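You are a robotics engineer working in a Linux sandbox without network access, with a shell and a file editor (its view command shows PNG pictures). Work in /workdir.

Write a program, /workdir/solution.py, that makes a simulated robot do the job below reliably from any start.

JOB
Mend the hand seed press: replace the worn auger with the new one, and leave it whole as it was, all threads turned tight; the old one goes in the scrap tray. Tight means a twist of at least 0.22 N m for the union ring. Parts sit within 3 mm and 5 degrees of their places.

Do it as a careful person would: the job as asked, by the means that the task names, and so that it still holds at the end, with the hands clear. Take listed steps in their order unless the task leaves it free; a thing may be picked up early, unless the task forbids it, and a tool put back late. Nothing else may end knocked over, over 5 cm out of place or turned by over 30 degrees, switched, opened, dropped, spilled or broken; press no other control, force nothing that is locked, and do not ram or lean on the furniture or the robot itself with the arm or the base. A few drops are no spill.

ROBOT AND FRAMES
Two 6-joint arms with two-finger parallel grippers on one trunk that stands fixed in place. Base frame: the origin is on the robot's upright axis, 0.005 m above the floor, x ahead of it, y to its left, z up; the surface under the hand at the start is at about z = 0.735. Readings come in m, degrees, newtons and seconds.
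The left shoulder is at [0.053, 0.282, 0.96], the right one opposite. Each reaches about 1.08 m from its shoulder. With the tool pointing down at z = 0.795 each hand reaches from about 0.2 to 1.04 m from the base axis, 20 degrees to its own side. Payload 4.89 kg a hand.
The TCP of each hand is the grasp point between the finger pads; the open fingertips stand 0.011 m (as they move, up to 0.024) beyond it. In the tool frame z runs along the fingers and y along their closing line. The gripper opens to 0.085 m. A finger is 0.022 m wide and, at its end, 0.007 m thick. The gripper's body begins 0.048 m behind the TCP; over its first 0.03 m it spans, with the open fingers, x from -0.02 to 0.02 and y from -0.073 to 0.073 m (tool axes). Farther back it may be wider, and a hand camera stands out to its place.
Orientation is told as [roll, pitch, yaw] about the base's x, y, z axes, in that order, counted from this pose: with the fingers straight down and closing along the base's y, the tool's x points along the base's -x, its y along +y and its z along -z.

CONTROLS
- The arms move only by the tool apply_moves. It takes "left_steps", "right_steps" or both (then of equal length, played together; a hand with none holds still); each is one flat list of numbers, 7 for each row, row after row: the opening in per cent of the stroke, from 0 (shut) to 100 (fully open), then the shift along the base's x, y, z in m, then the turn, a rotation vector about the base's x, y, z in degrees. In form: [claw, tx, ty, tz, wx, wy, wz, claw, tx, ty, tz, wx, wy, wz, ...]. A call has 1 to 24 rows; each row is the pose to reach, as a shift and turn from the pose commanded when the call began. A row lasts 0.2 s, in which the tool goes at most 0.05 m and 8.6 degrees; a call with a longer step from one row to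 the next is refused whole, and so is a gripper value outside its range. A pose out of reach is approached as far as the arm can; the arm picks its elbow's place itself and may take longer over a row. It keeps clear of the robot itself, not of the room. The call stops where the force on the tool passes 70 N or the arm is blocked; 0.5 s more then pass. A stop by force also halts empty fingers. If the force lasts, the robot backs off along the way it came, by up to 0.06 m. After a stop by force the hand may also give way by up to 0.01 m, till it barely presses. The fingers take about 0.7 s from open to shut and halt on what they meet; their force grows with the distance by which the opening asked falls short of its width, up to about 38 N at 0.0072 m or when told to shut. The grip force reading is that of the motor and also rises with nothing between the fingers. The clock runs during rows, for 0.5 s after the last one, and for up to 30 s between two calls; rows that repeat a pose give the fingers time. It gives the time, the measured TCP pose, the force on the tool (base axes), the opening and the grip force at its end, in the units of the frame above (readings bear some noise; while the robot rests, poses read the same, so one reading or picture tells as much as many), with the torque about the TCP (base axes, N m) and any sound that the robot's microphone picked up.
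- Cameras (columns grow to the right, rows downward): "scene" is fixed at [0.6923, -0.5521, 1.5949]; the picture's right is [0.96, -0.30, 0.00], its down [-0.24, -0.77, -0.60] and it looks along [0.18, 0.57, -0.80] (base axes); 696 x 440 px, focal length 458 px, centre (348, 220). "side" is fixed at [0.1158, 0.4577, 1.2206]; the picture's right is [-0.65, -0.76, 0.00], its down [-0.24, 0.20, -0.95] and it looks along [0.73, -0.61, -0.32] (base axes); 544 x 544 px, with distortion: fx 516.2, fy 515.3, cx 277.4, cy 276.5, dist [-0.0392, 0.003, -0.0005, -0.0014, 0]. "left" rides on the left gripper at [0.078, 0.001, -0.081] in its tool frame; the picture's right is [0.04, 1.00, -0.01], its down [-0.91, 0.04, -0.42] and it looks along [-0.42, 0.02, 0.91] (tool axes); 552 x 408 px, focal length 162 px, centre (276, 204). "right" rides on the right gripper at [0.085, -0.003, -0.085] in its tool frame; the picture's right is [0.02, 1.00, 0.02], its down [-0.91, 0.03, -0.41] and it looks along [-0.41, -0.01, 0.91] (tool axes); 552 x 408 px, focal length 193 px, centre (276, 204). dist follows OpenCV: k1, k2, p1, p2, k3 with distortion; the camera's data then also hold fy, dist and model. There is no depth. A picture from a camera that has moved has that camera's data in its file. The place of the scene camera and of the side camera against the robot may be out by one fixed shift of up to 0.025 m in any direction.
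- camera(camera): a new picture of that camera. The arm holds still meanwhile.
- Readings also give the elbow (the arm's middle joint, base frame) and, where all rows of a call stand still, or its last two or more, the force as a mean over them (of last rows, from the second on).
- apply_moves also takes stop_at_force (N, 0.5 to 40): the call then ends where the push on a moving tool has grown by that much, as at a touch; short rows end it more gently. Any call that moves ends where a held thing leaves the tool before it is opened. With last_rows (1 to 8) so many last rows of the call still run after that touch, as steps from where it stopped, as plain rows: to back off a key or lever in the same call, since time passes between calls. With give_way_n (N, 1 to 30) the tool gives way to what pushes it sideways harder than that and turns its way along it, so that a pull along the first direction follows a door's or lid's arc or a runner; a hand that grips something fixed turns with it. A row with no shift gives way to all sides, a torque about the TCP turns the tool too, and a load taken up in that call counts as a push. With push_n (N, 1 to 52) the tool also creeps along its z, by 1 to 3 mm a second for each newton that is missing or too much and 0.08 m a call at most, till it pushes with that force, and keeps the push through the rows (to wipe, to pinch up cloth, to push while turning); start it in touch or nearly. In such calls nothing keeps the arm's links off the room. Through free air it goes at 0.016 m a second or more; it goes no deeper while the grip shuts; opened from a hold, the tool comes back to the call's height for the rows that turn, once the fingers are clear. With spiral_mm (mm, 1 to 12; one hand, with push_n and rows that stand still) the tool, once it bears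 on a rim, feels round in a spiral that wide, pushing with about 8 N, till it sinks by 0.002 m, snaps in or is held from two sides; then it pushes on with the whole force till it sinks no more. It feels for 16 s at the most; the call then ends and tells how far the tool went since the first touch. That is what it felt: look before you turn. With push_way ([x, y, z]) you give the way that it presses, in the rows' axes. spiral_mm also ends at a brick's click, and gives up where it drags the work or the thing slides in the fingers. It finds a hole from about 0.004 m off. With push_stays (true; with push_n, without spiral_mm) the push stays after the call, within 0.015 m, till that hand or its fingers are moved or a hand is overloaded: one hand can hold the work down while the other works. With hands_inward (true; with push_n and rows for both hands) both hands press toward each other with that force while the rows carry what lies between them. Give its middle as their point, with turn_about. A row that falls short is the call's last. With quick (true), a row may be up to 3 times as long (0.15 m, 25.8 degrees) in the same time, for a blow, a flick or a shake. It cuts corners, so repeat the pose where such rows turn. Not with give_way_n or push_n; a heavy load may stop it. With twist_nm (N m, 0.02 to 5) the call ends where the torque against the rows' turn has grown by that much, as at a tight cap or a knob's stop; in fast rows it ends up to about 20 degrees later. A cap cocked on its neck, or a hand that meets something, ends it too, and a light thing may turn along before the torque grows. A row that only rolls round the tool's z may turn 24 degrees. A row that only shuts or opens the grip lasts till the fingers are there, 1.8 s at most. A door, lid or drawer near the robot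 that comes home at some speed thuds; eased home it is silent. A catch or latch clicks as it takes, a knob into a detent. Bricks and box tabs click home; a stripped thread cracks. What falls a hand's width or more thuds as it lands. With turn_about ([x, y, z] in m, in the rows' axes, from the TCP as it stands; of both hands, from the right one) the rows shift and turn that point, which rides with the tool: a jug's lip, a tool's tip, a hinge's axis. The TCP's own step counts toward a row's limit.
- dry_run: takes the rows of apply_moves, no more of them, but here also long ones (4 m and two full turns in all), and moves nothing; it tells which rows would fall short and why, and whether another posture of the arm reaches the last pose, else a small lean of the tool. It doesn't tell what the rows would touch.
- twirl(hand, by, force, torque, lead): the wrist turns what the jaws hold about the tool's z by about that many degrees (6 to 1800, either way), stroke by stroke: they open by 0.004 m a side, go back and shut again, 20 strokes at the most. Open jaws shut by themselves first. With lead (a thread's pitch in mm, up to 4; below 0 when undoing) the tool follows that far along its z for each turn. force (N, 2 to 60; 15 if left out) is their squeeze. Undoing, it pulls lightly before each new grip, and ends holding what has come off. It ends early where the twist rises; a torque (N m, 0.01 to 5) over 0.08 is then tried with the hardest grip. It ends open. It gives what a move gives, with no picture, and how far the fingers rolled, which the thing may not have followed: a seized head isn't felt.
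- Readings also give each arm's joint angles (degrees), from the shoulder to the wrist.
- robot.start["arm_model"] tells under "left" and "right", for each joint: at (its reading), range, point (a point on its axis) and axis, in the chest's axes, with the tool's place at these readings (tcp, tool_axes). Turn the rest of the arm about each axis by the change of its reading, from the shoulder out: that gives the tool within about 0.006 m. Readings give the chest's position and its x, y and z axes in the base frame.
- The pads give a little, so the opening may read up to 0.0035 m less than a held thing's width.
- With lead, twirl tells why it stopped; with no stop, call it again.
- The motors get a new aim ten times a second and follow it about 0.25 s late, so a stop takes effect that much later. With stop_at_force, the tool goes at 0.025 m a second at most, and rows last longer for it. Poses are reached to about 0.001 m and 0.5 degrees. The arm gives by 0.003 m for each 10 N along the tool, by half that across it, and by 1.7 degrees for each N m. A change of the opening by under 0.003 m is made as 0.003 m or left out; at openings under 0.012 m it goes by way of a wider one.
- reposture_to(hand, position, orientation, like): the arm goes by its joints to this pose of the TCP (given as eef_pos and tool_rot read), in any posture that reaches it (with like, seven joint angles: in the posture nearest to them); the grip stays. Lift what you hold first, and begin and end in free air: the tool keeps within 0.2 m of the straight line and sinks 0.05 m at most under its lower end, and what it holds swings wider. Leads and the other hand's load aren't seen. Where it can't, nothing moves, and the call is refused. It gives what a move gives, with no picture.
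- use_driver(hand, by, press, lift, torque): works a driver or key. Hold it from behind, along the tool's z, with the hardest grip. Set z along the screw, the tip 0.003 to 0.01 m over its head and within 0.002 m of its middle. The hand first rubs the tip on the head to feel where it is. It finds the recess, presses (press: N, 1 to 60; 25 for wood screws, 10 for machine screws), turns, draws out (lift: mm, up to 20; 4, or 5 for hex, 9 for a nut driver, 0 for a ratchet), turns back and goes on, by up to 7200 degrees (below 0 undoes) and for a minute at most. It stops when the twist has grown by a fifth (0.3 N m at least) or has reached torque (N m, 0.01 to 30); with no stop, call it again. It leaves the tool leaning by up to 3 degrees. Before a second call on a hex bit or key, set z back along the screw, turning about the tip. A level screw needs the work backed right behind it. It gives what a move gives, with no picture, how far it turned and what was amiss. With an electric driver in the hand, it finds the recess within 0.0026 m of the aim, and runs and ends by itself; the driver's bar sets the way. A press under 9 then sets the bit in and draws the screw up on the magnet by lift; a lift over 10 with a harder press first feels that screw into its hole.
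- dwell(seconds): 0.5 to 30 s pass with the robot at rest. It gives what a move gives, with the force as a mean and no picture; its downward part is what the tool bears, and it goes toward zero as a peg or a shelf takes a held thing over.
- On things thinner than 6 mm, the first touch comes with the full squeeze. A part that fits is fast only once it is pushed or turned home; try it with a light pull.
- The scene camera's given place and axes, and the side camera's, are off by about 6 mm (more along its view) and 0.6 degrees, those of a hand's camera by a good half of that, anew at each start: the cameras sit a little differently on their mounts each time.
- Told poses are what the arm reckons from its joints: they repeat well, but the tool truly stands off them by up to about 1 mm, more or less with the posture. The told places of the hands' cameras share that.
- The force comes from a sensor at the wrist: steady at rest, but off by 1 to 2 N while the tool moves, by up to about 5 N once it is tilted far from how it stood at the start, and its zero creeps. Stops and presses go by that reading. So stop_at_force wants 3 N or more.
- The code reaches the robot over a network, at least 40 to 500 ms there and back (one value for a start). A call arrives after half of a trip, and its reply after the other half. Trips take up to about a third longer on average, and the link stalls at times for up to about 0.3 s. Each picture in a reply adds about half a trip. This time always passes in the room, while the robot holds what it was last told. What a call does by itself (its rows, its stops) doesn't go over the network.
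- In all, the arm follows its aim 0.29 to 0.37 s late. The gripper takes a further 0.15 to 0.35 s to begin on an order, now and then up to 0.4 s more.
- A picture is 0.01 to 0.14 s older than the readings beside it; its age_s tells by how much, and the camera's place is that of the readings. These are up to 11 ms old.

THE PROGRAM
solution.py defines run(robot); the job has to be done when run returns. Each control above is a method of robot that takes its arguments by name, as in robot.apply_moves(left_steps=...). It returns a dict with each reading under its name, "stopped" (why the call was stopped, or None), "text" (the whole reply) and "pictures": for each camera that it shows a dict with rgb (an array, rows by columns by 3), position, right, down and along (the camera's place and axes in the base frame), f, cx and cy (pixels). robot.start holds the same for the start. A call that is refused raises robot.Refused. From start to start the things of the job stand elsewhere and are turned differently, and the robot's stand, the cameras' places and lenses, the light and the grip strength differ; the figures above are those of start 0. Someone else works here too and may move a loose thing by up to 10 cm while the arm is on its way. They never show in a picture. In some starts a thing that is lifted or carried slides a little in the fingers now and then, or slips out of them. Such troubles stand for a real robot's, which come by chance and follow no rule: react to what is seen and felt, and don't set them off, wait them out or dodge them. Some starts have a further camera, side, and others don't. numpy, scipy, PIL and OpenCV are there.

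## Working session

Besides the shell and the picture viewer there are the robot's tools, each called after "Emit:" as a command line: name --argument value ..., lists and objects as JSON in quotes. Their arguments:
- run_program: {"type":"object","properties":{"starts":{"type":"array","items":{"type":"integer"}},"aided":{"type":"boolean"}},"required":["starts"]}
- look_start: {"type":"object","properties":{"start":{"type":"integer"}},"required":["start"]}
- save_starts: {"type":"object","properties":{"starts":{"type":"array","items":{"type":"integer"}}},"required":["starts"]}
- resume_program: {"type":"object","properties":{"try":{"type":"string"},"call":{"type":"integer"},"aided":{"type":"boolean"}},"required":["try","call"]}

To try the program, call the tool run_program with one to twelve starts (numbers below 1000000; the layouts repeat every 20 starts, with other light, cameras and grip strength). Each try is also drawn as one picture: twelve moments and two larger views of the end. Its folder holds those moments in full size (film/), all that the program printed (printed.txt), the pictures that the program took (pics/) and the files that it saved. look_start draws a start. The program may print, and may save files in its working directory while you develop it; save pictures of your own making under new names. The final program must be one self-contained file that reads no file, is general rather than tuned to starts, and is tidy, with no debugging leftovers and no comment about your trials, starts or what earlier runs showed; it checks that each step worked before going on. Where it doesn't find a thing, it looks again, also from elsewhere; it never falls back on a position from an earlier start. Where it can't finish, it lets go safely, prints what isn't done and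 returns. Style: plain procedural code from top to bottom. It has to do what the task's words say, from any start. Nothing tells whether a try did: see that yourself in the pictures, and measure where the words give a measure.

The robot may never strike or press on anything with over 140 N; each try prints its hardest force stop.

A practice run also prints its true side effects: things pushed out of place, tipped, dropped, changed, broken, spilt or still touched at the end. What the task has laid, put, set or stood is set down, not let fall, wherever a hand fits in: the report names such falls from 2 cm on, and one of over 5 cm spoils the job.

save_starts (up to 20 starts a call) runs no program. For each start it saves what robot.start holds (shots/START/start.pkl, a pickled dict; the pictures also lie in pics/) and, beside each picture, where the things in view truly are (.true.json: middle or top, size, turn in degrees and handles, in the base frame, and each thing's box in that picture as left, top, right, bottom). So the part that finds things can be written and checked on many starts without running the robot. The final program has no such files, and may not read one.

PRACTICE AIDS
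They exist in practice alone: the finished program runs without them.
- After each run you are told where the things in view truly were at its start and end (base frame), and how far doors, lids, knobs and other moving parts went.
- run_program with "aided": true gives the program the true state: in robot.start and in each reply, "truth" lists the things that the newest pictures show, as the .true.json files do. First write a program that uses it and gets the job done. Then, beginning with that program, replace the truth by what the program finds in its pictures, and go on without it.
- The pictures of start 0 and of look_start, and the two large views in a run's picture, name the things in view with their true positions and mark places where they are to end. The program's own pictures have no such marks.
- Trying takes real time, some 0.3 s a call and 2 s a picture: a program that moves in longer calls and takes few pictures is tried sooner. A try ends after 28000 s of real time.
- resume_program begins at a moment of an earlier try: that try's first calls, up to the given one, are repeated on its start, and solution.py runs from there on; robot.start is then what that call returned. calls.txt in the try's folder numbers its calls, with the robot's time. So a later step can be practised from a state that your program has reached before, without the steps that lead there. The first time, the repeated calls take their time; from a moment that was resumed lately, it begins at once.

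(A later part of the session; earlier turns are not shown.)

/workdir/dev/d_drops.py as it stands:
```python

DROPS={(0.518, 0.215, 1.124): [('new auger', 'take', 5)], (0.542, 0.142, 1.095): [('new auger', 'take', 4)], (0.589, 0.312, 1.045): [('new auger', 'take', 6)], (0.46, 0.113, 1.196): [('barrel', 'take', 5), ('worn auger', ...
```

```bash
cd /workdir && cat dev/p2c_find.py; cat dev/d_log.py dev/d_drop.py dev/mkdrop.py
```

```text
# ---------------------------------------------------------------- finding things

ANY_POSE = [1, 1, 1, 15, 15, 15]  # best_match's freedom for a rod's middle and axis


def beyond(values, low, high):
    """How far each row of values lies outside the bounds, in units of their width."""
    low, high = np.array(low), np.array(high)
    return (np.maximum(0, np.maximum(low - values, values - high)) / (high - low)).sum(axis=1)


def set_press_top(job, top):
    """Enter the press as an obstacle that is built up to this height at scale 1."""
    foot, spout = job.press, 0.045 * heading(job.press_yaw)
    job.obstacles["press"] = [(foot, foot + 0.055 * job.scale * UP, 0.034),
                              (foot - 0.04 * UP, foot - 0.03 * UP, 0.065),
                              (foot + 0.04 * UP, foot + 0.04 * UP + spout, 0.022),
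                              (foot, foot + (top * job.scale - 0.012) * UP, 0.018)]


def find_press(job, views):
    """Fit the press's plate, ring and barrel: place, yaw and scale."""
    def match(view, guess):
        feet = np.column_stack([guess[:, :2], job.bench + NECK_TOP * guess[:, 3]])
        plate = on_rectangles(view, guess[:, :2], job.bench + 0.005, guess[:, 2], guess[:, 3:] * [0.12, 0.15])
        barrel = on_rods(view, feet, UP, guess[:, 3], BARREL_OUTLINE[::2])
        return (edge_match(view, plate) + edge_match(view, barrel)) / 2

    guesses = spread_out(*around([0.72, 0], 0.33, 0.014), np.arange(-36, 37, 12), [1])
    best, score = best_match(views, match, guesses, [1, 1, 700, 8], [0.007, 0.003, 0.001], 0.4)
    if score < 0.34:
        raise Trouble("the press is not in sight")
    job.press, job.press_yaw, job.scale = np.append(best[:2], job.bench), best[2], best[3]
    job.axis = dict.fromkeys(SIDE, job.press)  # as each hand finds it: the arms differ a little
    set_press_top(job, NECK_TOP + BARREL_LENGTH)


def find_leaflet(job, views):
    """Enter the white card that leans behind the press as an obstacle, if there is one."""
    border = [(side, up, side, 0) for side in (-1, 1) for up in np.arange(0.02, 0.16, 0.02)]
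    border = np.array(border + [(along, 0, 0, -1) for along in np.linspace(-0.9, 0.9, 18)])
    for view in views:
        usual, bright = np.percentile(view.rgb[view.clear > 0, 2], [50, 98.5])
        white = np.clip((view.rgb[..., 2] - usual) / (bright - usual + 1) * 2.5 - 1, 0, 1)
        view.white = np.dstack([white.astype(np.float32), view.clear])

    def on_card(guess, along, up):
        lean = np.radians(guess[:, 4:])
        slope = heading(guess[:, 2]) * np.sin(lean) + UP * np.cos(lean)
        foot = np.column_stack([guess[:, :2], np.full(len(guess), job.bench)])
        return foot[:, None] + along[..., None] * heading(guess[:, 2] + 90)[:, None] + up[..., None] * slope[:, None]

    def match(view, guess):
        contrast, seen = 0, 0
        for width in (0.006, 0.02):
            inside, outside = (sample(view.white, project(view, on_card(
                guess, border[:, 0] * guess[:, 3:4] / 2 + out * border[:, 2], border[:, 1] + out * border[:, 3])))
                for out in (-width, width))
            both = inside[..., 1] * outside[..., 1] / 2
            contrast, seen = contrast + (both * (inside - outside)[..., 0]).mean(axis=1), seen + both.mean(axis=1)
        return np.array([contrast - beyond(guess[:, 3:], [0.37, 5], [0.55, 45]), seen])

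    guesses = spread_out(*around(job.press + [0.2, 0, 0], 0.3, 0.025), np.arange(-48, 49, 8), [0.42], [28])
    best, score = best_match(views, match, guesses, [1, 1, 250, 2, 400], [0.015, 0.006, 0.003], 0.4)
    if score > 0.15:
        rows = [on_card(best[None], best[3] * np.array([-0.5, 0.5]), np.array([up, up]))[0]
                for up in np.arange(0.01, 0.32, 0.03)]
        job.obstacles["leaflet"] = [(start, end, 0.012) for start, end in rows]
        job.leaflet = best


def in_front(job, points):
    """Which of the points lie neither under nor behind the leaflet."""
    if job.leaflet is None:
        return np.ones(len(points), bool)
    offsets, yaw = points[:, :2] - job.leaflet[:2], job.leaflet[2]
    return (offsets @ heading(yaw)[:2] < 0) | (abs(offsets @ heading(yaw + 90)[:2]) > job.leaflet[3] / 2)


def find_tray(job, views):
    """Fit the scrap tray's rim, round its last place if it was seen before. Returns whether it is there."""
    def match(view, guess):
        rim = edge_match(view, on_rectangles(view, guess[:, :2], job.bench + guess[:, 5], guess[:, 2], guess[:, 3:5]))
        rim[0] -= beyond(guess[:, 3:], [0.165, 0.098, 0.028], [0.21, 0.13, 0.038])
        return rim

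    middle, reach, size, sizing, enough = job.press, 0.42, [0.186, 0.114, 0.033], [1, 1, 0.5], 0.42
    if job.tray:
        middle, reach, size, sizing, enough = job.tray.centre, 0.14, job.tray.size, [0, 0, 0], 0.35
    guesses = spread_out(*around(middle, reach, 0.014), np.arange(-180, 0, 10), *np.vstack(size))
    guesses = guesses[in_front(job, guesses) & (np.linalg.norm(guesses[:, :2] - job.press[:2], axis=1) > 0.1)]
    distance = np.mean([view.origin[2] for view in views]) - job.bench
    best, score = best_match(views, match, guesses, [1, 1, 700, *sizing], [0.007, 0.003, 0.0015], distance)
    if score < enough:
        return False
    job.tray = SimpleNamespace(centre=np.append(best[:2], job.bench + 0.004), yaw=best[2], size=best[3:])
    sides = heading(best[2] + np.array([0, 90])) * best[3:5, None] / 2
    corners = job.tray.centre + 0.026 * UP + np.array([[1, 1], [1, -1], [-1, -1], [-1, 1]]) @ sides
    job.obstacles["tray"] = [(corners[index - 1], corners[index], 0.006) for index in range(4)]
    return True


def rod_match(job, part, view, feet, axes, hidden, far):
    """edge_match for the part above the hidden height; an auger's flight counts too."""
    outline = part.outline[part.outline[:, 0, 0] > hidden]
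    result = edge_match(view, on_rods(view, feet, axes, job.scale, outline[::2 if far else 1]))
    if far and part is not job.barrel:
        result[0] += 0.7 * flight_match(view, feet, axes, job.scale)
    elif part is job.new:
        result[0] = 0.5 * result[0] + 0.9 * crest_match(view, feet, axes, job.scale, hidden)
    return result


def fit_rod(job, part, views, guesses, freedom, blurs, hidden=-1.0, avoid=None):
    """Fit the part, upright or level for choice, from guesses of its middle and axis.

    The views are near ones, or else far ones with a list of points where the part is not.
    Returns the score, the foot and the axis.
    """
    far = avoid is not None

    def match(view, guess):
        axes = unit(guess[:, 3:])
        result = rod_match(job, part, view, guess[:, :3] - axes * part.length / 2, axes, hidden, far)
        result[0] -= 0.008 * np.log1p(4000 * axes[:, 2] ** 2 * (1 - axes[:, 2] ** 2))
        result[0] -= sum(np.linalg.norm(guess[:, :3] - point, axis=1) < 0.018 for point in avoid or [])
        return result

    best, score = best_match(views, match, guesses, freedom, blurs, 0.35 if far else 0.17)
    return score, best[:3] - unit(best[3:]) * part.length / 2, unit(best[3:])


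def on_press(job, part):
    return part.axis[2] > 0.95 and np.linalg.norm((part.foot - job.press)[:2]) < 0.015


def middle_of(part):
    return part.foot + part.axis * part.length / 2


def points_along(part):
    return list(np.linspace(part.foot, part.foot + part.axis * part.length, 7))


def in_tray(job, part):
    ends = np.array([part.foot, part.foot + part.axis * part.length]) - job.tray.centre
    within = abs(ends @ heading(job.tray.yaw + np.array([0, 90])).T) < job.tray.size[:2] / 2
    return within.all() and ends[:, 2].max() < 0.026


def note_place(job, part, foot, axis):
    part.foot, part.axis = foot, axis
    capsule = foot, foot + axis * part.length, part.girth / 2 + 0.006
    job.obstacles[part.name] = [] if on_press(job, part) else [capsule]


def spot_part(job, part, views, middle, reach, lying=True, passed=()):
    """Note the likeliest place of the part in views from above, off the points passed. Returns its score."""
    avoid = [*passed, *(point for other in (job.new, job.worn, job.barrel)
                        if other is not part and other.name in job.obstacles for point in points_along(other))]

    def open_places(step, *ranges):
        guesses = spread_out(*around(middle, reach, step), *ranges)
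        return guesses[in_front(job, guesses)]

    guesses = open_places(0.004, [job.bench + part.stand + part.length / 2], [0], [0], [1])
    guesses = np.vstack([guesses, [*(job.press + (part.seat + part.length / 2) * UP), *UP]])
    fits = [fit_rod(job, part, views, guesses, [1, 1, 0, 0, 0, 0], [0.003, 0.002, 0.001], avoid=avoid)]
    if lying:
        guesses = open_places(0.011, [job.bench + part.girth / 2 + 0.003], np.arange(0, 360, 360 / 19))
        guesses = np.column_stack([guesses[:, :3], heading(guesses[:, 3])])
        fits.append(fit_rod(job, part, views, guesses, ANY_POSE, [0.004, 0.003, 0.002, 0.001], avoid=avoid))
    score, foot, axis = max(fits, key=lambda fit: fit[0])
    note_place(job, part, foot, axis)
    return score


def refine_part(job, part, views, reach):
    """Fit the part closely to near views. Returns whether all of them show it."""
    middle = middle_of(part)
    if part.axis[2] > 0.9:
        guesses = spread_out(*around(middle, reach, 0.003), *np.vstack([middle[2], *part.axis]))
        hidden = 0.015 if part is job.barrel else 0.06 if on_press(job, part) else 0.04
        score, foot, axis = fit_rod(job, part, views, guesses, [1, 1, 0, 5, 5, 0], [0.002, 0.001], hidden)
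    else:
        places = spread_out(*around(middle, reach, 0.004), middle[2] + np.array([-0.005, 0, 0.005]))
        guesses, hidden = [[*place, *(way * part.axis)] for place in places for way in (1, -1)], -1
        score, foot, axis = fit_rod(job, part, views, guesses, ANY_POSE, [0.003, 0.002, 0.001])
    weakest = min(rod_match(job, part, view, foot[None], axis[None], hidden, False)[0, 0] for view in views)
    found = score > 0.2 and weakest > 0.13
    if found:
        note_place(job, part, foot, axis)
    return found


def check_hold(job, hand, views):
    """Measure in the hand's own views how far the load has slid or swung in the fingers."""
    load = job.load[hand]
    height, angle, depth = load.hold

    def match(view, guess):
        feet, axes = held_rod(*guess[:, :3].T)
        feet[:, 1] = guess[:, 3]
        tool = axes_of(view.pose)
        result = rod_match(job, load.part, view, view.pose[:3] + feet @ tool.T, axes @ tool.T, -1, False)
        change = (guess - [*load.hold, 0]) / [0.008, 1.5, 0.001, 0.002]
        result[0] -= np.log1p(change ** 2) @ [0.008, 0.012, 0.02, 0.012]
        return result

    heights = np.arange(height - 0.018, load.part.length + 0.015, 0.003)
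    guesses = spread_out(heights, angle + np.arange(-30, 31, 3), [depth], [0])
    best, score = best_match(views, match, guesses, [1, 700, 0.7, 0.5], [0.002, 0.0012, 0.0007], 0.13)
    if score < 0.12:
        raise Trouble(f"the {load.part.name} cannot be made out in the fingers")
    load.hold = np.where(abs(best[:3] - load.hold) > [0.003, 2.5, 0.004], best[:3], load.hold)


def read_slots(job, view):
    """Of the barrel on the press: how far it stands too high, and the bearing of one of its twelve slots."""
    heights = (SLOT_HEIGHT + np.arange(-0.027, 0.04, 0.0005)) * job.scale
    facing, angles = bearing(view.origin - job.press), np.arange(-72, 73)
    wall = job.press + heights[:, None, None] * UP + heading(facing + angles) * job.barrel.width / 2
    pattern = np.exp(1j * np.outer(np.radians(facing + angles), [12, 24])) * (abs(angles) < 62)[:, None]
    shifts = spread_out([-0.003, 0, 0.003], np.arange(-0.003, 0.003, 0.0001)) @ heading([facing, facing + 90])
    greys = [sample(view.grey, project(view, wall + shift)) for shift in shifts]
    fits = [cv2.morphologyEx(grey, cv2.MORPH_BLACKHAT, np.ones((1, 19))) @ pattern for grey in greys]
    waves = max(fits, key=lambda fit: abs(fit.sum(axis=0)).sum())[:, 0]
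    slotted = np.clip(300 * (waves / waves.sum()).real - 1.5, 1e-9, 1)
    return np.average(heights, weights=slotted) - SLOT_HEIGHT * job.scale, np.degrees(np.angle(waves.sum())) / 12


def ring_rise(job, view):
    """How far the union ring stands above its place in a closed press."""
    outline, home = BARREL_OUTLINE[BARREL_OUTLINE[:, 0, 0] < 0.01], job.press + job.barrel.seat * UP

    def match(view, feet):
        result = edge_match(view, on_rods(view, feet, UP, job.scale, outline))
        result[0] -= 20 * np.linalg.norm((feet - home)[:, :2], axis=1)
        return result

    guesses = home + np.outer(np.arange(-0.003, 0.014, 0.001), UP)
    return best_match([view], match, guesses, [0.5, 0.5, 1], [0.0015, 0.0007], 0.17)[0][2] - home[2]

# ---- dev only
import pickle, sys, traceback
np.set_printoptions(precision=4,suppress=True,linewidth=200)
DEV=SimpleNamespace(T={},n=0,job=None,last={},calls=0,save=True)
def dev_note(r):
    job=DEV.job
    for t in (r.get('truth') or []):
        o=DEV.T.get(t['name']);DEV.T[t['name']]=t
        k='centre' if 'centre' in t else 'top'
        held=[h for h in SIDE if job and job.load[h] and job.load[h].part.name in t['name']]
        if held:
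            h=held[0];job.reading.update(r);p=measured(job,h);v=np.round(axes_of(p).T@(np.array(t['centre'])-p[:3])*1000,1)
            l=DEV.last.get(t['name'])
            if l is None or np.linalg.norm(v-l)>2.6: print('   INHAND','first' if l is None else 'CHANGED',r['time'],t['name'],v,'tilt',t['tilt'],'yaw',t['yaw'],'tool',p,'gap',r[h+'_finger_gap']);DEV.last[t['name']]=v
        else:
            DEV.last.pop(t['name'],None)
            if o and np.linalg.norm(np.array(o[k])-t[k])>.008 and not(t['name']=='union ring' and any(job.load[h] and job.load[h].part.name=='barrel' for h in SIDE)): print('   MOVED',r['time'],t['name'],o[k],t[k],o.get('yaw'),t.get('yaw'),t.get('tilt'))
    return r
class Spy:
    def __init__(s,robot): s.r=robot;s.Refused=robot.Refused;s.start=dev_note(robot.start)
    def __getattr__(s,name):
        def f(**kw):
            r0=getattr(s.r,name)(**kw);DEV.calls+=1;r={**DEV.job.reading,**r0}
            extra=[l[:150] for l in r['text'].split('\n') if (not l.startswith(('left_','right_','chest','time','taken','truth','left joints','right joints'))) and name!='camera']
            if name=='apply_moves':
                h='left' if 'left_steps' in kw else 'right'
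                fr=[x.name for x in traceback.extract_stack()[:-2] if x.name not in('<module>','run','real_run','move','g','<genexpr>','_run_code','_run_module_as_main')][-3:]
                print(DEV.calls,r['time'],h[0],'/'.join(fr),r[h+'_eef_pos'],r[h+'_tool_rot'],'F',r[h+'_ft_force'],'M',r[h+'_wrist_torque'],'g',r[h+'_finger_gap'],r[h+'_finger_force'],*[e.replace('the force on the tool changed by as much as was asked; the commanded pose now lies on the row\'s line, as far along as','TOUCH') for e in extra])
            elif extra: print(DEV.calls,name,extra)
            dev_note(r)
            if name=='camera' and DEV.save:
                DEV.n+=1;c=kw['camera'];tag=[x.name for x in traceback.extract_stack() if x.name not in('f','g','snap','look_from')][-1]
                pickle.dump((r['pictures'][c],{**{k:v for k,v in r.items() if k not in('pictures','arm_model','text','truth')},'T':dict(DEV.T),'call':DEV.calls,'job':{k:v for k,v in vars(DEV.job).items() if k not in('robot','reading','survey','done')}}),open(f'x{DEV.n:03d}_{tag}_{c}.pkl','wb'))
                print(DEV.calls,r['time'],'PIC',DEV.n,tag,c)
            return r0
        return f
real_run=run;real_new_job=new_job
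def new_job(robot):
    DEV.job=real_new_job(robot);return DEV.job
def run(robot):
    out=sys.stdout;sys.stdout=open('log.txt','w',buffering=1)
    try: real_run(Spy(robot))
    except Exception: traceback.print_exc(file=sys.stdout)
    finally:
        sys.stdout=out
        L=open('log.txt').read().split('\n')
        print('\n'.join([l[:200] for l in L if l and not l[0].isdigit() and not l.startswith(('#','   INHAND first'))][-12:]))

# ---- dev: deliberate drops.  DROPS[start layout key] = (part name, when)
def _key(robot): return tuple(np.round(robot.start['left_eef_pos'],3))
_play=play
def play(job,hand,poses,**k):
    l=job.load[hand];D=DEV.__dict__.setdefault('drops',list(DROPS[_key(job.robot)]))
    if l and D and D[0][0]==l.part.name and job.opening[hand]==0:
        fr=[x.name for x in traceback.extract_stack()]
        if D[0][1] in fr and len(poses)>D[0][2]:
            _play(job,hand,poses[:D[0][2]]);print('DROP',D.pop(0))
            job.robot.apply_moves(**{hand+'_steps':[100*(l.part.width+.006)/STROKE,0,0,0,0,0,0]*6})
            return _play(job,hand,[job.aim[hand]]*2)
    return _play(job,hand,poses,**k)
import sys,numpy as np
from lib import load
D=eval(sys.argv[1]);open('d_drops.py','w').write('\nDROPS=%r\n'%{tuple(np.round(load(s)[0]['left_eef_pos'],3).tolist()):v for s,v in D.items()})
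```

Emit:
run_program --starts '[100,101,102,103,104,105,106,107,108,109]'

```text
start 100: the program ran to its end; ended at 586 s after 265 calls; force stops 0; side effects: none; picture: runs/019_start100/film.png
truly, at the start (base frame, m): new auger middle [0.795, 0.256, 0.818], turned -170.0 degrees; press barrel middle [0.774, 0.044, 0.869], turned -89.0 degrees; union ring middle [0.774, 0.044, 0.812], turned -89.0 degrees; scrap top [0.703, -0.181, 0.739], turned -119.0 degrees
truly, at the end (base frame, m): new auger middle [0.775, 0.044, 0.825], turned -176.0 degrees; press barrel middle [0.775, 0.045, 0.869], turned -90.0 degrees; union ring middle [0.774, 0.044, 0.812], turned 4.0 degrees; worn auger middle [0.703, -0.179, 0.751], turned -29.0 degrees; scrap top [0.703, -0.181, 0.739], turned -119.0 degrees; auger holder middle [0.77, 0.288, 0.76], turned -53.0 degrees
The press is mended.

start 101: the program ran to its end; ended at 684 s after 314 calls; force stops 0; side effects: none; picture: runs/019_start101/film.png
truly, at the start (base frame, m): new auger middle [0.792, 0.14, 0.82], turned -179.0 degrees; press barrel middle [0.669, 0.072, 0.867], turned -88.0 degrees; union ring middle [0.669, 0.072, 0.814], turned -88.0 degrees; scrap top [0.665, -0.125, 0.746], turned -63.0 degrees; scrap tray middle [0.665, -0.125, 0.76], turned -63.0 degrees; auger holder middle [0.782, 0.176, 0.765], turned -75.0 degrees
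truly, at the end (base frame, m): new auger middle [0.669, 0.072, 0.826], turned -176.0 degrees; press barrel middle [0.669, 0.072, 0.867], turned -88.0 degrees; union ring middle [0.669, 0.072, 0.814], turned -46.0 degrees; worn auger middle [0.668, -0.126, 0.757], turned 27.0 degrees; scrap top [0.665, -0.125, 0.746], turned -63.0 degrees
The press is mended.

start 102: the program ran to its end; ended at 562 s after 265 calls; force stops 0; side effects: none; picture: runs/019_start102/film.png
truly, at the start (base frame, m): new auger middle [0.666, 0.093, 0.814], turned 7.0 degrees; press barrel middle [0.77, -0.031, 0.862], turned -90.0 degrees; union ring middle [0.77, -0.031, 0.808], turned -90.0 degrees; scrap top [0.732, -0.277, 0.738], turned -72.0 degrees; auger holder middle [0.662, 0.131, 0.758], turned -85.0 degrees
truly, at the end (base frame, m): new auger middle [0.77, -0.031, 0.82], turned 0.0 degrees; press barrel middle [0.771, -0.03, 0.862], turned -90.0 degrees; union ring middle [0.77, -0.031, 0.808], turned -30.0 degrees; worn auger middle [0.731, -0.277, 0.749], turned -6.0 degrees; scrap top [0.733, -0.277, 0.738], turned -72.0 degrees; auger holder middle [0.662, 0.131, 0.758], turned -85.0 degrees
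The press is mended.

start 103: the program ran to its end; ended at 563 s after 265 calls; force stops 0; side effects: none; picture: runs/019_start103/film.png
truly, at the start (base frame, m): new auger middle [0.829, 0.15, 0.827], turned 118.0 degrees; press barrel middle [0.744, -0.066, 0.876], turned -94.0 degrees; union ring middle [0.744, -0.066, 0.821], turned -94.0 degrees; scrap top [0.71, -0.314, 0.749], turned -102.0 degrees; scrap tray middle [0.71, -0.314, 0.763], turned -102.0 degrees
truly, at the end (base frame, m): new auger middle [0.744, -0.066, 0.833], turned 86.0 degrees; press barrel middle [0.744, -0.066, 0.876], turned -95.0 degrees; union ring middle [0.744, -0.066, 0.821], turned -65.0 degrees; worn auger middle [0.712, -0.314, 0.761], turned -12.0 degrees; scrap top [0.71, -0.314, 0.749], turned -102.0 degrees; scrap tray middle [0.71, -0.314, 0.763], turned -102.0 degrees
The press is mended.

start 104: the program ran to its end; ended at 609 s after 283 calls; force stops 0; side effects: none; picture: runs/019_start104/film.png
truly, at the start (base frame, m): new auger middle [0.732, 0.18, 0.814], turned 171.0 degrees; press barrel middle [0.755, 0.045, 0.861], turned -89.0 degrees; union ring middle [0.755, 0.045, 0.808], turned -89.0 degrees; scrap top [0.659, -0.179, 0.74], turned -124.0 degrees; auger holder middle [0.71, 0.211, 0.76], turned -54.0 degrees; scrap tray middle [0.659, -0.179, 0.753], turned -124.0 degrees
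truly, at the end (base frame, m): new auger middle [0.755, 0.045, 0.82], turned -178.0 degrees; press barrel middle [0.755, 0.044, 0.861], turned -92.0 degrees; union ring middle [0.755, 0.045, 0.808], turned -7.0 degrees; worn auger middle [0.658, -0.178, 0.751], turned -34.0 degrees; scrap top [0.659, -0.179, 0.74], turned -124.0 degrees; auger holder middle [0.71, 0.211, 0.76], turned -54.0 degrees
The press is mended.

start 105: the program ran to its end; ended at 759 s after 284 calls; force stops 0; side effects: none; picture: runs/019_start105/film.png
truly, at the start (base frame, m): new auger middle [0.733, 0.172, 0.826], turned 38.0 degrees; press barrel middle [0.75, -0.039, 0.875], turned -94.0 degrees; union ring middle [0.75, -0.039, 0.821], turned -94.0 degrees; scrap top [0.66, -0.269, 0.751], turned -146.0 degrees; auger holder middle [0.753, 0.178, 0.771], turned -117.0 degrees
truly, at the end (base frame, m): new auger middle [0.749, -0.039, 0.833], turned -4.0 degrees; press barrel middle [0.749, -0.038, 0.875], turned -96.0 degrees; union ring middle [0.75, -0.039, 0.821], turned -64.0 degrees; worn auger middle [0.662, -0.272, 0.762], turned 112.0 degrees; scrap top [0.66, -0.269, 0.751], turned -146.0 degrees; scrap tray middle [0.66, -0.269, 0.764], turned -146.0 degrees
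The press is mended.

start 106: the program ran to its end; ended at 566 s after 264 calls; force stops 0; side effects: none; picture: runs/019_start106/film.png
truly, at the start (base frame, m): new auger middle [0.926, 0.004, 0.812], turned 112.0 degrees; press barrel middle [0.793, -0.056, 0.856], turned -95.0 degrees; union ring middle [0.793, -0.056, 0.807], turned -95.0 degrees; scrap top [0.787, -0.275, 0.745], turned -87.0 degrees
truly, at the end (base frame, m): new auger middle [0.793, -0.056, 0.818], turned 85.0 degrees; press barrel middle [0.794, -0.056, 0.856], turned -96.0 degrees; union ring middle [0.793, -0.056, 0.807], turned 8.0 degrees; worn auger middle [0.78, -0.278, 0.756], turned 3.0 degrees; scrap top [0.787, -0.275, 0.745], turned -87.0 degrees
The press is mended.

start 107: the program ran to its end; ended at 746 s after 320 calls; force stops 0; side effects: none; picture: runs/019_start107/film.png
truly, at the start (base frame, m): new auger middle [0.718, 0.144, 0.819], turned 138.0 degrees; press barrel middle [0.83, 0.112, 0.865], turned -85.0 degrees; union ring middle [0.83, 0.112, 0.814], turned -85.0 degrees; scrap top [0.751, -0.108, 0.748], turned -113.0 degrees; scrap tray middle [0.751, -0.108, 0.763], turned -113.0 degrees
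truly, at the end (base frame, m): new auger middle [0.83, 0.111, 0.825], turned 94.0 degrees; press barrel middle [0.83, 0.112, 0.865], turned -86.0 degrees; union ring middle [0.83, 0.112, 0.814], turned -57.0 degrees; worn auger middle [0.745, -0.106, 0.759], turned -22.0 degrees; scrap top [0.751, -0.108, 0.748], turned -113.0 degrees; auger holder middle [0.722, 0.181, 0.766], turned -96.0 degrees
The press is mended.

start 108: the program ran to its end; ended at 650 s after 282 calls; force stops 0; side effects: none; picture: runs/019_start108/film.png
truly, at the start (base frame, m): new auger middle [0.791, 0.159, 0.819], turned -87.0 degrees; press barrel middle [0.786, 0.027, 0.863], turned -83.0 degrees; union ring middle [0.786, 0.027, 0.814], turned -83.0 degrees; scrap top [0.825, -0.177, 0.75], turned -125.0 degrees; auger holder middle [0.768, 0.186, 0.768], turned -49.0 degrees
truly, at the end (base frame, m): new auger middle [0.786, 0.028, 0.825], turned -83.0 degrees; press barrel middle [0.786, 0.028, 0.863], turned -83.0 degrees; union ring middle [0.786, 0.027, 0.814], turned -20.0 degrees; worn auger middle [0.825, -0.176, 0.761], turned -11.0 degrees; scrap top [0.825, -0.177, 0.75], turned -125.0 degrees
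The press is mended.

start 109: the program ran to its end; ended at 702 s after 303 calls; force stops 0; side effects: none; picture: runs/019_start109/film.png
truly, at the start (base frame, m): new auger middle [0.852, 0.184, 0.827], turned 174.0 degrees; press barrel middle [0.802, -0.008, 0.875], turned -97.0 degrees; union ring middle [0.802, -0.008, 0.821], turned -97.0 degrees; scrap top [0.716, -0.23, 0.751], turned -85.0 degrees; scrap tray middle [0.716, -0.23, 0.765], turned -85.0 degrees
truly, at the end (base frame, m): new auger middle [0.802, -0.008, 0.833], turned 173.0 degrees; press barrel middle [0.803, -0.009, 0.875], turned -97.0 degrees; union ring middle [0.802, -0.008, 0.821], turned -75.0 degrees; worn auger middle [0.714, -0.231, 0.763], turned 4.0 degrees; scrap top [0.716, -0.23, 0.751], turned -85.0 degrees
The press is mended.
```

View /workdir/runs/019_start102/film.png

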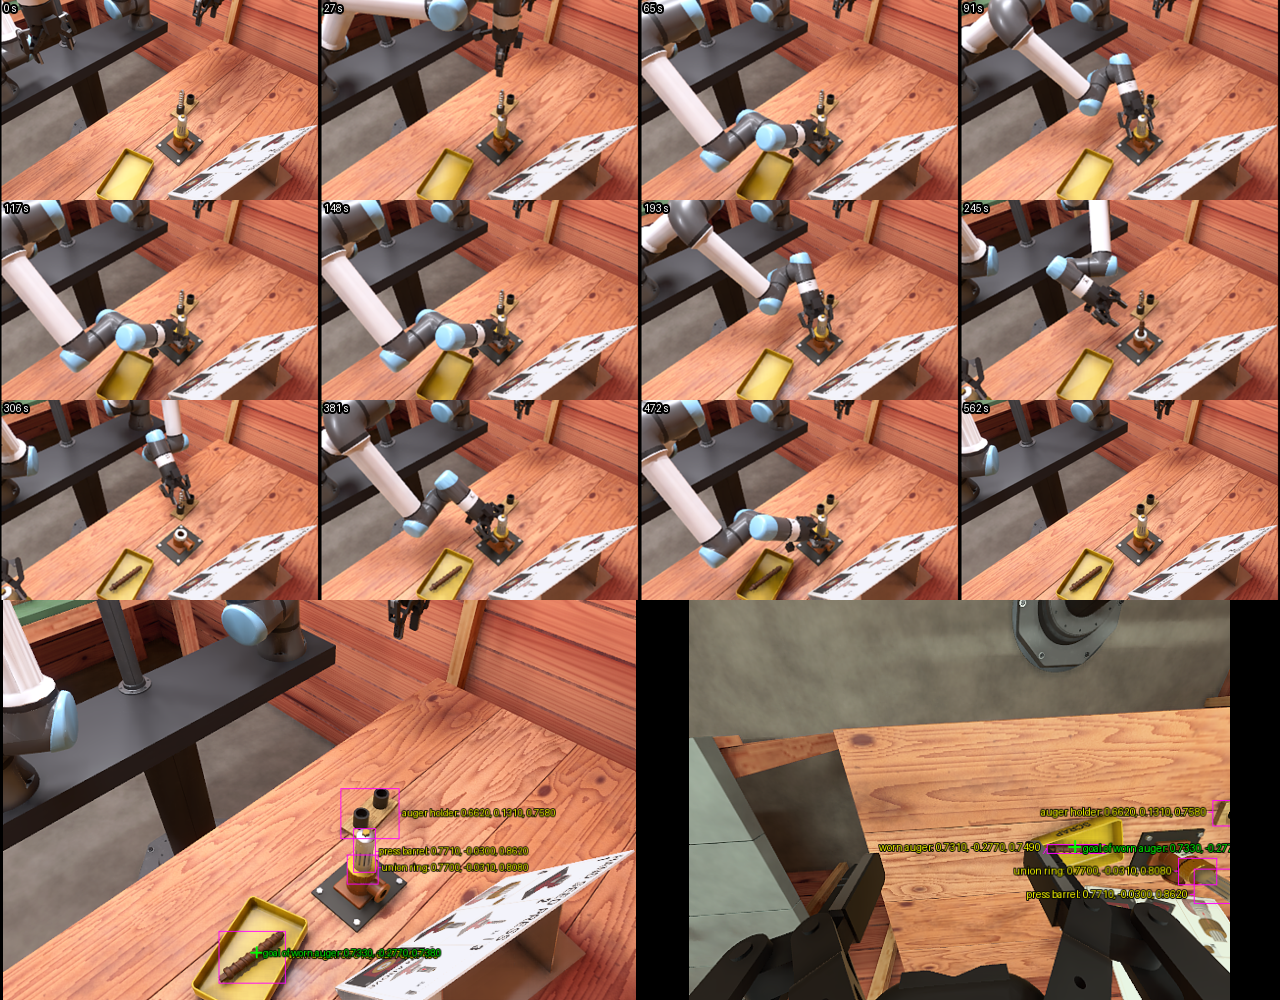

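```bash
cd /workdir && cp solution.py dev/baseline_019.py && mkdir -p dev/bak019 && cp dev/p*.py dev/bak019/ && cat dev/d_drops.py && grep -n -v "^[0-9]" runs/018_start2/log.txt | cut -c1-220 | head -70
```

```text
DROPS={(0.518, 0.215, 1.124): [('new auger', 'take', 5)], (0.542, 0.142, 1.095): [('new auger', 'take', 4)], (0.589, 0.312, 1.045): [('new auger', 'take', 6)], (0.46, 0.113, 1.196): [('barrel', 'take', 5), ('worn auger', 'take', 5), ('new auger', 'take', 5)], (0.504, 0.247, 1.086): [('worn auger', 'travel', 8), ('new auger', 'travel', 4)], (0.504, 0.244, 1.19): []}
19:# find_press [0.56] [0.3 0.9] s 0.001 z 1.2
20:# find_leaflet [0.62] [  0.9207  -0.0061 -14.3713   0.4253  28.6506]
21:# find_tray [0.61] True [1.4 1.7 1.2] 0.1
22:# spot_part [0.46] new auger [ 1.1  1.5 -0.6] tilt 0.0/0
23:# free_sweep [] right [-25.  85.]
27:# read_slots [] 0.5 -14.7 0.3 0.0
101:# refine_part [0.41] barrel [0.9 0.9 0.7] tilt 0.2/0
106:# refine_part [0.41] barrel [1.  0.9 0.7] tilt 0.2/0
110:   INHAND first 258.8 press barrel [-0.4 -0.9  2.2] tilt 0 yaw -90.0 tool [ 0.7679 -0.0306  0.8861 15.2769  0.0639 50.3   ] gap 0.0325
111:DROP ('barrel', 'take', 5)
113:   INHAND CHANGED 261.5 press barrel [17.7 -0.9 17.1] tilt 0 yaw -90.0 tool [ 0.768  -0.0306  0.8865 15.2769  0.0639 50.3   ] gap 0.04
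116:   INHAND CHANGED 266.0 press barrel [20.5 -1.2 17.7] tilt 0 yaw -89.0 tool [ 0.7682 -0.031   0.9661 15.2769  0.0639 50.3   ] gap 0.0332
118:# check_hold [0.37] barrel hold [25.9  0.1 -0.2] err [2.5 1.2 1.3] 0
126:# refine_part [0.47] worn auger [-0.3  1.   0.5] tilt 0.4/0
131:# refine_part [0.47] worn auger [0.2 1.  0.5] tilt 0.5/0
135:   INHAND first 299.2 worn auger [10.3 -0.1 19. ] tilt 0 yaw -91.0 tool [  0.7619  -0.0273   0.8634 -14.9336  -0.5213  54.6033] gap 0.022
136:DROP ('worn auger', 'take', 5)
138:   INHAND CHANGED 301.7 worn auger [30.5 -1.2 32. ] tilt 0 yaw -86.0 tool [  0.7619  -0.0274   0.8633 -14.9101  -0.2861  55.101 ] gap 0.0285
142:# check_hold [0.26] worn auger hold [23.7 -2.9  0.2] err [1.8 0.5 2.9] 0
144:   INHAND CHANGED 309.0 worn auger [106.2 -10.4 113.6] tilt 92 yaw 175.0 tool [ 0.7649  0.0952  0.892  30.0106 -0.6739 15.7011] gap 0.0
145:Trouble: the worn auger slipped out of the fingers
147:   MOVED 311.0 worn auger [0.709, 0.049, 0.754] [0.7, 0.051, 0.747] 175.0 -52.0 89
156:# refine_part [0.11] worn auger [ 70.2 -81.   73.5] tilt 0.5/89
163:# spot_part [0.29 0.54] worn auger [1.7 0.6 1.3] tilt 89.7/89
170:# refine_part [0.24] worn auger [0.1 0.2 0.1] tilt 89.9/89
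177:# refine_part [0.25] worn auger [ 0.4  0.4 -0.1] tilt 89.9/89
183:Trouble: the worn auger has something in its way
193:# spot_part [0.26 0.48] worn auger [ 0.  -0.1 -0.2] tilt 88.4/89
200:# refine_part [0.25] worn auger [-0.2  1.   1.2] tilt 89.9/89
206:Trouble: the worn auger has something in its way
216:# refine_part [0.25] worn auger [0.1 0.5 0.4] tilt 89.9/89
223:   INHAND first 466.9 worn auger [20.4  0.3 36.7] tilt 89 yaw -54.0 tool [   0.6672    0.0296    0.8511 -146.4       0.      -39.8   ] gap 0.0223
226:# check_hold [0.32] worn auger hold [ 37.3 -18.6   6.9] err [-20.1  -0.  -10.1] 89
231:Trouble: the worn auger does not come to rest where it should
237:Trouble: the worn auger does not come to rest where it should
243:Trouble: the worn auger does not come to rest where it should
250:   MOVED 544.1 worn auger [0.626, 0.185, 0.763] [0.619, 0.189, 0.754] 164.0 -34.0 99
252:   MOVED 546.6 worn auger [0.619, 0.189, 0.754] [0.51, 0.309, 0.746] -34.0 -48.0 90
254:   MOVED 550.1 worn auger [0.51, 0.309, 0.746] [0.478, 0.343, 0.745] -48.0 -47.0 90
261:Not done: take out the worn auger; fit the new auger; put the barrel back; tighten the union ring; leave the worn auger in the scrap tray
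```

```bash
cd /workdir && sed -n '178,183p;201,206p;217,252p' runs/018_start2/log.txt | cut -c1-230; ls runs/018_start2 | tr '\n' ' '; cat dev/ov.py dev/mx.py
```

```text
152 365.0 l grip/travel/play [0.6526, -0.0015, 0.9053] [-27.4, 32.7, -150.4] F [1.4, 3.3, -1.6] M [-0.21, 0.12, 0.03] g 0.0853 0.1
153 367.5 l grip/travel/play [0.6559, -0.0164, 0.8153] [-31.4, 35.6, -165.7] F [1.1, 3.2, -1.5] M [-0.17, 0.03, -0.04] g 0.0853 0.1
154 369.8 l grip/set_jaws/play [0.6561, -0.0165, 0.8153] [-31.4, 35.6, -165.7] F [0.9, 3.3, -1.4] M [-0.19, 0.01, -0.07] g 0.0428 0.0
155 374.1 l grip/feel/play [0.6805, 0.0262, 0.7676] [-31.3, 35.6, -165.7] F [1.5, 4.1, -0.7] M [-0.18, 0.0, -0.06] g 0.0428 0.0 stopped in row 17 (left hand): TOUCH t
156 375.5 l take/grip/play [0.6794, 0.0255, 0.7684] [-31.4, 35.6, -165.7] F [1.2, 3.6, -1.7] M [-0.2, 0.03, -0.08] g 0.0428 0.0
Trouble: the worn auger has something in its way
172 414.9 l grip/travel/play [0.6443, -0.0072, 0.9045] [-23.5, 35.4, -154.2] F [1.6, 3.7, -1.5] M [-0.23, 0.13, -0.01] g 0.0849 0.1
173 417.1 l grip/travel/play [0.6452, -0.0149, 0.8188] [-25.3, 36.9, -162.2] F [1.6, 3.2, -0.9] M [-0.24, 0.11, -0.04] g 0.0849 0.1
174 419.3 l grip/set_jaws/play [0.6454, -0.015, 0.8185] [-25.3, 36.8, -162.2] F [1.5, 3.2, -0.8] M [-0.23, 0.1, -0.05] g 0.0418 0.0
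175 423.7 l grip/feel/play [0.6738, 0.0272, 0.7661] [-25.3, 36.9, -162.2] F [1.7, 4.1, -0.3] M [-0.19, -0.04, -0.09] g 0.0418 0.0 stopped in row 17 (left hand): TOUCH t
176 425.2 l take/grip/play [0.6739, 0.0258, 0.767] [-25.3, 36.8, -162.2] F [0.7, 3.3, -1.5] M [-0.2, -0.01, -0.12] g 0.0418 0.1
Trouble: the worn auger has something in its way
186 452.0 l grip/travel/play [0.6242, 0.0008, 0.8626] [0.3, 40.1, -146.3] F [0.2, 2.8, -0.4] M [-0.27, -0.02, -0.18] g 0.0849 0.1
187 453.7 l grip/travel/play [0.6247, 0.0011, 0.8224] [0.3, 40.0, -146.3] F [0.1, 3.4, -0.1] M [-0.34, 0.01, -0.24] g 0.0849 0.1
188 455.8 l grip/set_jaws/play [0.625, 0.0009, 0.8224] [0.3, 40.0, -146.3] F [0.5, 2.9, -0.3] M [-0.27, 0.04, -0.18] g 0.0418 0.0
189 460.2 l grip/feel/play [0.6674, 0.0294, 0.7615] [0.2, 40.0, -146.3] F [-0.6, 2.3, 1.2] M [-0.21, -0.04, -0.18] g 0.0418 0.3
190 462.1 l grip/set_jaws/play [0.6673, 0.0294, 0.7612] [0.0, 40.0, -146.4] F [0.0, 2.4, -0.3] M [-0.26, -0.03, -0.17] g 0.0223 39.3
191 466.9 l take/feel/play [0.6672, 0.0296, 0.8511] [0.0, 39.8, -146.4] F [0.3, 3.0, -3.5] M [-0.31, 0.03, -0.21] g 0.0223 38.7
   INHAND first 466.9 worn auger [20.4  0.3 36.7] tilt 89 yaw -54.0 tool [   0.6672    0.0296    0.8511 -146.4       0.      -39.8   ] gap 0.0223
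192 468.8 l remove_worn_auger/take/play [0.6674, 0.0294, 0.8914] [0.0, 39.8, -146.4] F [0.1, 3.1, -3.8] M [-0.32, -0.01, -0.19] g 0.0223 38.9
193 468.8 PIC 41 take left
# check_hold [0.32] worn auger hold [ 37.3 -18.6   6.9] err [-20.1  -0.  -10.1] 89
194 475.8 l set_aside/travel/play [0.6604, 0.1502, 0.9268] [0.1, 48.6, -21.2] F [1.3, 1.9, -4.1] M [-0.16, 0.21, 0.25] g 0.0223 39.1
195 479.1 l set_aside/travel/play [0.6553, 0.215, 0.8768] [0.3, 53.6, 45.2] F [-1.1, 1.5, -2.5] M [-0.02, -0.12, 0.23] g 0.0223 39.0
196 481.2 l set_aside/set_down/play [0.6555, 0.2149, 0.8171] [0.3, 53.6, 45.1] F [-1.6, 2.1, -1.8] M [-0.04, -0.22, 0.33] g 0.0223 38.6
197 484.6 l set_down/feel/play [0.6559, 0.2153, 0.7888] [0.3, 53.6, 45.1] F [-0.9, 2.6, -2.7] M [-0.11, -0.1, 0.28] g 0.0223 38.5 stopped in row 12 (left hand): TOUCH t
Trouble: the worn auger does not come to rest where it should
198 490.4 l withdraw/feel/play [0.6552, 0.2143, 0.9061] [0.3, 53.6, 45.1] F [-1.2, 2.1, -3.4] M [-0.14, -0.05, 0.27] g 0.0223 38.8
199 495.3 l withdraw/feel/play [0.6555, 0.2151, 0.9948] [0.3, 53.6, 45.1] F [-1.1, 2.1, -3.3] M [-0.14, -0.06, 0.25] g 0.0223 39.1
200 497.8 l set_aside/travel/play [0.6555, 0.2148, 0.8766] [0.3, 53.6, 45.1] F [-1.5, 2.2, -2.2] M [-0.06, -0.18, 0.32] g 0.0223 38.8
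201 499.9 l set_aside/set_down/play [0.6549, 0.2146, 0.8163] [0.3, 53.6, 45.1] F [-1.4, 2.0, -2.3] M [-0.06, -0.18, 0.3] g 0.0223 39.1
202 503.3 l set_down/feel/play [0.6549, 0.2154, 0.7875] [-0.1, 53.5, 44.9] F [-1.2, 2.4, -2.7] M [-0.12, -0.11, 0.3] g 0.0223 38.5 stopped in row 13 (left hand): TOUCH t
Trouble: the worn auger does not come to rest where it should
203 509.2 l withdraw/feel/play [0.655, 0.2143, 0.9066] [-0.1, 53.5, 44.9] F [-1.6, 2.2, -3.4] M [-0.17, -0.11, 0.31] g 0.0223 39.0
204 514.1 l withdraw/feel/play [0.655, 0.2141, 0.9958] [-0.1, 53.5, 44.9] F [-1.4, 2.3, -3.2] M [-0.15, -0.1, 0.3] g 0.0223 39.1
205 516.6 l set_aside/travel/play [0.6554, 0.2155, 0.8769] [-0.1, 53.5, 44.9] F [-1.3, 2.3, -2.2] M [-0.09, -0.15, 0.33] g 0.0223 38.9
206 518.7 l set_aside/set_down/play [0.6556, 0.2148, 0.817] [-0.1, 53.5, 44.9] F [-1.7, 2.2, -2.2] M [-0.06, -0.21, 0.34] g 0.0223 38.7
207 522.1 l set_down/feel/play [0.6558, 0.215, 0.7874] [-0.1, 53.5, 44.9] F [-1.3, 2.4, -2.8] M [-0.12, -0.13, 0.33] g 0.0223 38.4 stopped in row 13 (left hand): TOUCH t
Trouble: the worn auger does not come to rest where it should
208 528.1 l withdraw/feel/play [0.6558, 0.2144, 0.9063] [-0.1, 53.5, 44.9] F [-1.4, 1.9, -3.3] M [-0.13, -0.07, 0.28] g 0.0223 38.5
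209 532.9 l withdraw/feel/play [0.6555, 0.2152, 0.9957] [-0.1, 53.5, 44.9] F [-1.1, 2.2, -3.1] M [-0.14, -0.08, 0.26] g 0.0223 38.8
210 535.4 l set_aside/travel/play [0.6552, 0.2141, 0.8768] [-0.1, 53.5, 44.9] F [-2.0, 2.1, -2.3] M [-0.07, -0.21, 0.36] g 0.0223 38.9
211 537.5 l set_aside/set_down/play [0.6552, 0.2145, 0.8175] [-0.1, 53.5, 44.9] F [-1.3, 1.8, -2.2] M [-0.03, -0.16, 0.28] g 0.0223 38.6
212 542.3 l set_down/feel/play [0.6553, 0.2145, 0.768] [-0.1, 53.5, 44.9] F [-1.0, 3.0, -2.8] M [-0.07, -0.17, 0.33] g 0.0223 38.5 stopped in row 20 (left hand): TOUCH t
213 544.1 l release/set_jaws/play [0.6552, 0.2149, 0.768] [0.0, 53.5, 44.9] F [-1.7, 2.2, -0.2] M [-0.15, -0.07, 0.3] g 0.0347 0.1
   MOVED 544.1 worn auger [0.626, 0.185, 0.763] [0.619, 0.189, 0.754] 164.0 -34.0 99
214 546.6 l set_down/release/play [0.6554, 0.2146, 0.8578] [0.0, 53.4, 44.9] F [-1.4, 2.3, -0.7] M [-0.23, -0.05, 0.3] g 0.0347 0.0
   MOVED 546.6 worn auger [0.619, 0.189, 0.754] [0.51, 0.309, 0.746] -34.0 -48.0 90
calls.txt film film.png log.txt pics printed.txt solution.py x001_survey_left.pkl x002_survey_left.pkl x003_survey_left.pkl x004_survey_left.pkl x005_survey_right.pkl x006_survey_right.pkl x007_survey_right.pkl x008_survey_right.pkl x009_go_to_ring_right.pkl x010_look_round_right.pkl x011_look_round_right.pkl x012_look_round_right.pkl x013_grip_right.pkl x014_take_right.pkl x015_look_round_left.pkl x016_look_round_left.pkl x017_look_round_left.pkl x018_grip_left.pkl x019_take_left.pkl x020_look_round_left.pkl x021_look_round_left.pkl x022_look_round_left.pkl x023_look_over_left.pkl x024_look_over_left.pkl x025_look_over_left.pkl x026_look_over_left.pkl x027_look_over_left.pkl x028_look_over_left.pkl x029_look_over_left.pkl x030_look_over_left.pkl x031_look_over_left.pkl x032_look_over_left.pkl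 x033_look_over_left.pkl x034_look_over_left.pkl x035_look_over_left.pkl x036_look_over_left.pkl x037_look_over_left.pkl x038_look_over_left.pkl x039_look_over_left.pkl x040_look_over_left.pkl x041_take_left.pkl # overlay true outline on saved views: ov.py out part ncols files...
from ofl import *
def jobview(f):
    p,S=pickle.load(open(f,'rb'));job=SimpleNamespace(**S['job']);job.reading=S;v=make_view(job,f[:-4].split('_')[-1],p);v.T=S['T'];v.file=f;return job,v
def crop(v,ends,Z=3,R=70,edges=False):
    c=ends.reshape(-1,2).mean(0).round().astype(int)
    src=v.rgb if not edges else np.dstack([np.clip(np.linalg.norm(v.edges,axis=2)*200,0,255).astype(np.uint8)]*3)
    im=cv2.getRectSubPix(src,(2*R+1,2*R+1),(float(c[0]),float(c[1])));im=cv2.resize(im,None,fx=Z,fy=Z,interpolation=cv2.INTER_CUBIC);o=im.copy()
    for a,b in ends:
        cv2.line(o,tuple((((a-c+R+.5)*Z-.5)*16).astype(int)),tuple((((b-c+R+.5)*Z-.5)*16).astype(int)),(0,255,255),1,cv2.LINE_AA,4)
    return cv2.addWeighted(im,.5,o,.5,0)
if __name__=='__main__':
    ims=[]
    for f in sys.argv[4:]:
        job,v=jobview(f);part=getattr(job,sys.argv[2]);t=v.T['press barrel' if part.name=='barrel' else part.name]
        foot=np.array(t['centre'])-part.length/2*UP
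        e=on_rods(v,foot[None],UP,job.scale,part.outline)[0]
        ims+=[crop(v,e),crop(v,e,edges=True)]
    montage(ims,int(sys.argv[3]),sys.argv[1])
from lib import *
import sys
# usage: mx.py out ncols scale files...
out,n,sc=sys.argv[1],int(sys.argv[2]),float(sys.argv[3])
ims=[]
for f in sys.argv[4:]:
    p=pickle.load(open(f,'rb'))[0]
    im=cv2.resize(p['rgb'],None,fx=sc,fy=sc,interpolation=cv2.INTER_CUBIC)
    cv2.putText(im,f.split('/')[-1],(4,14),0,.5,(0,255,255),1)
    ims.append(im)
montage(ims,n,out)
```

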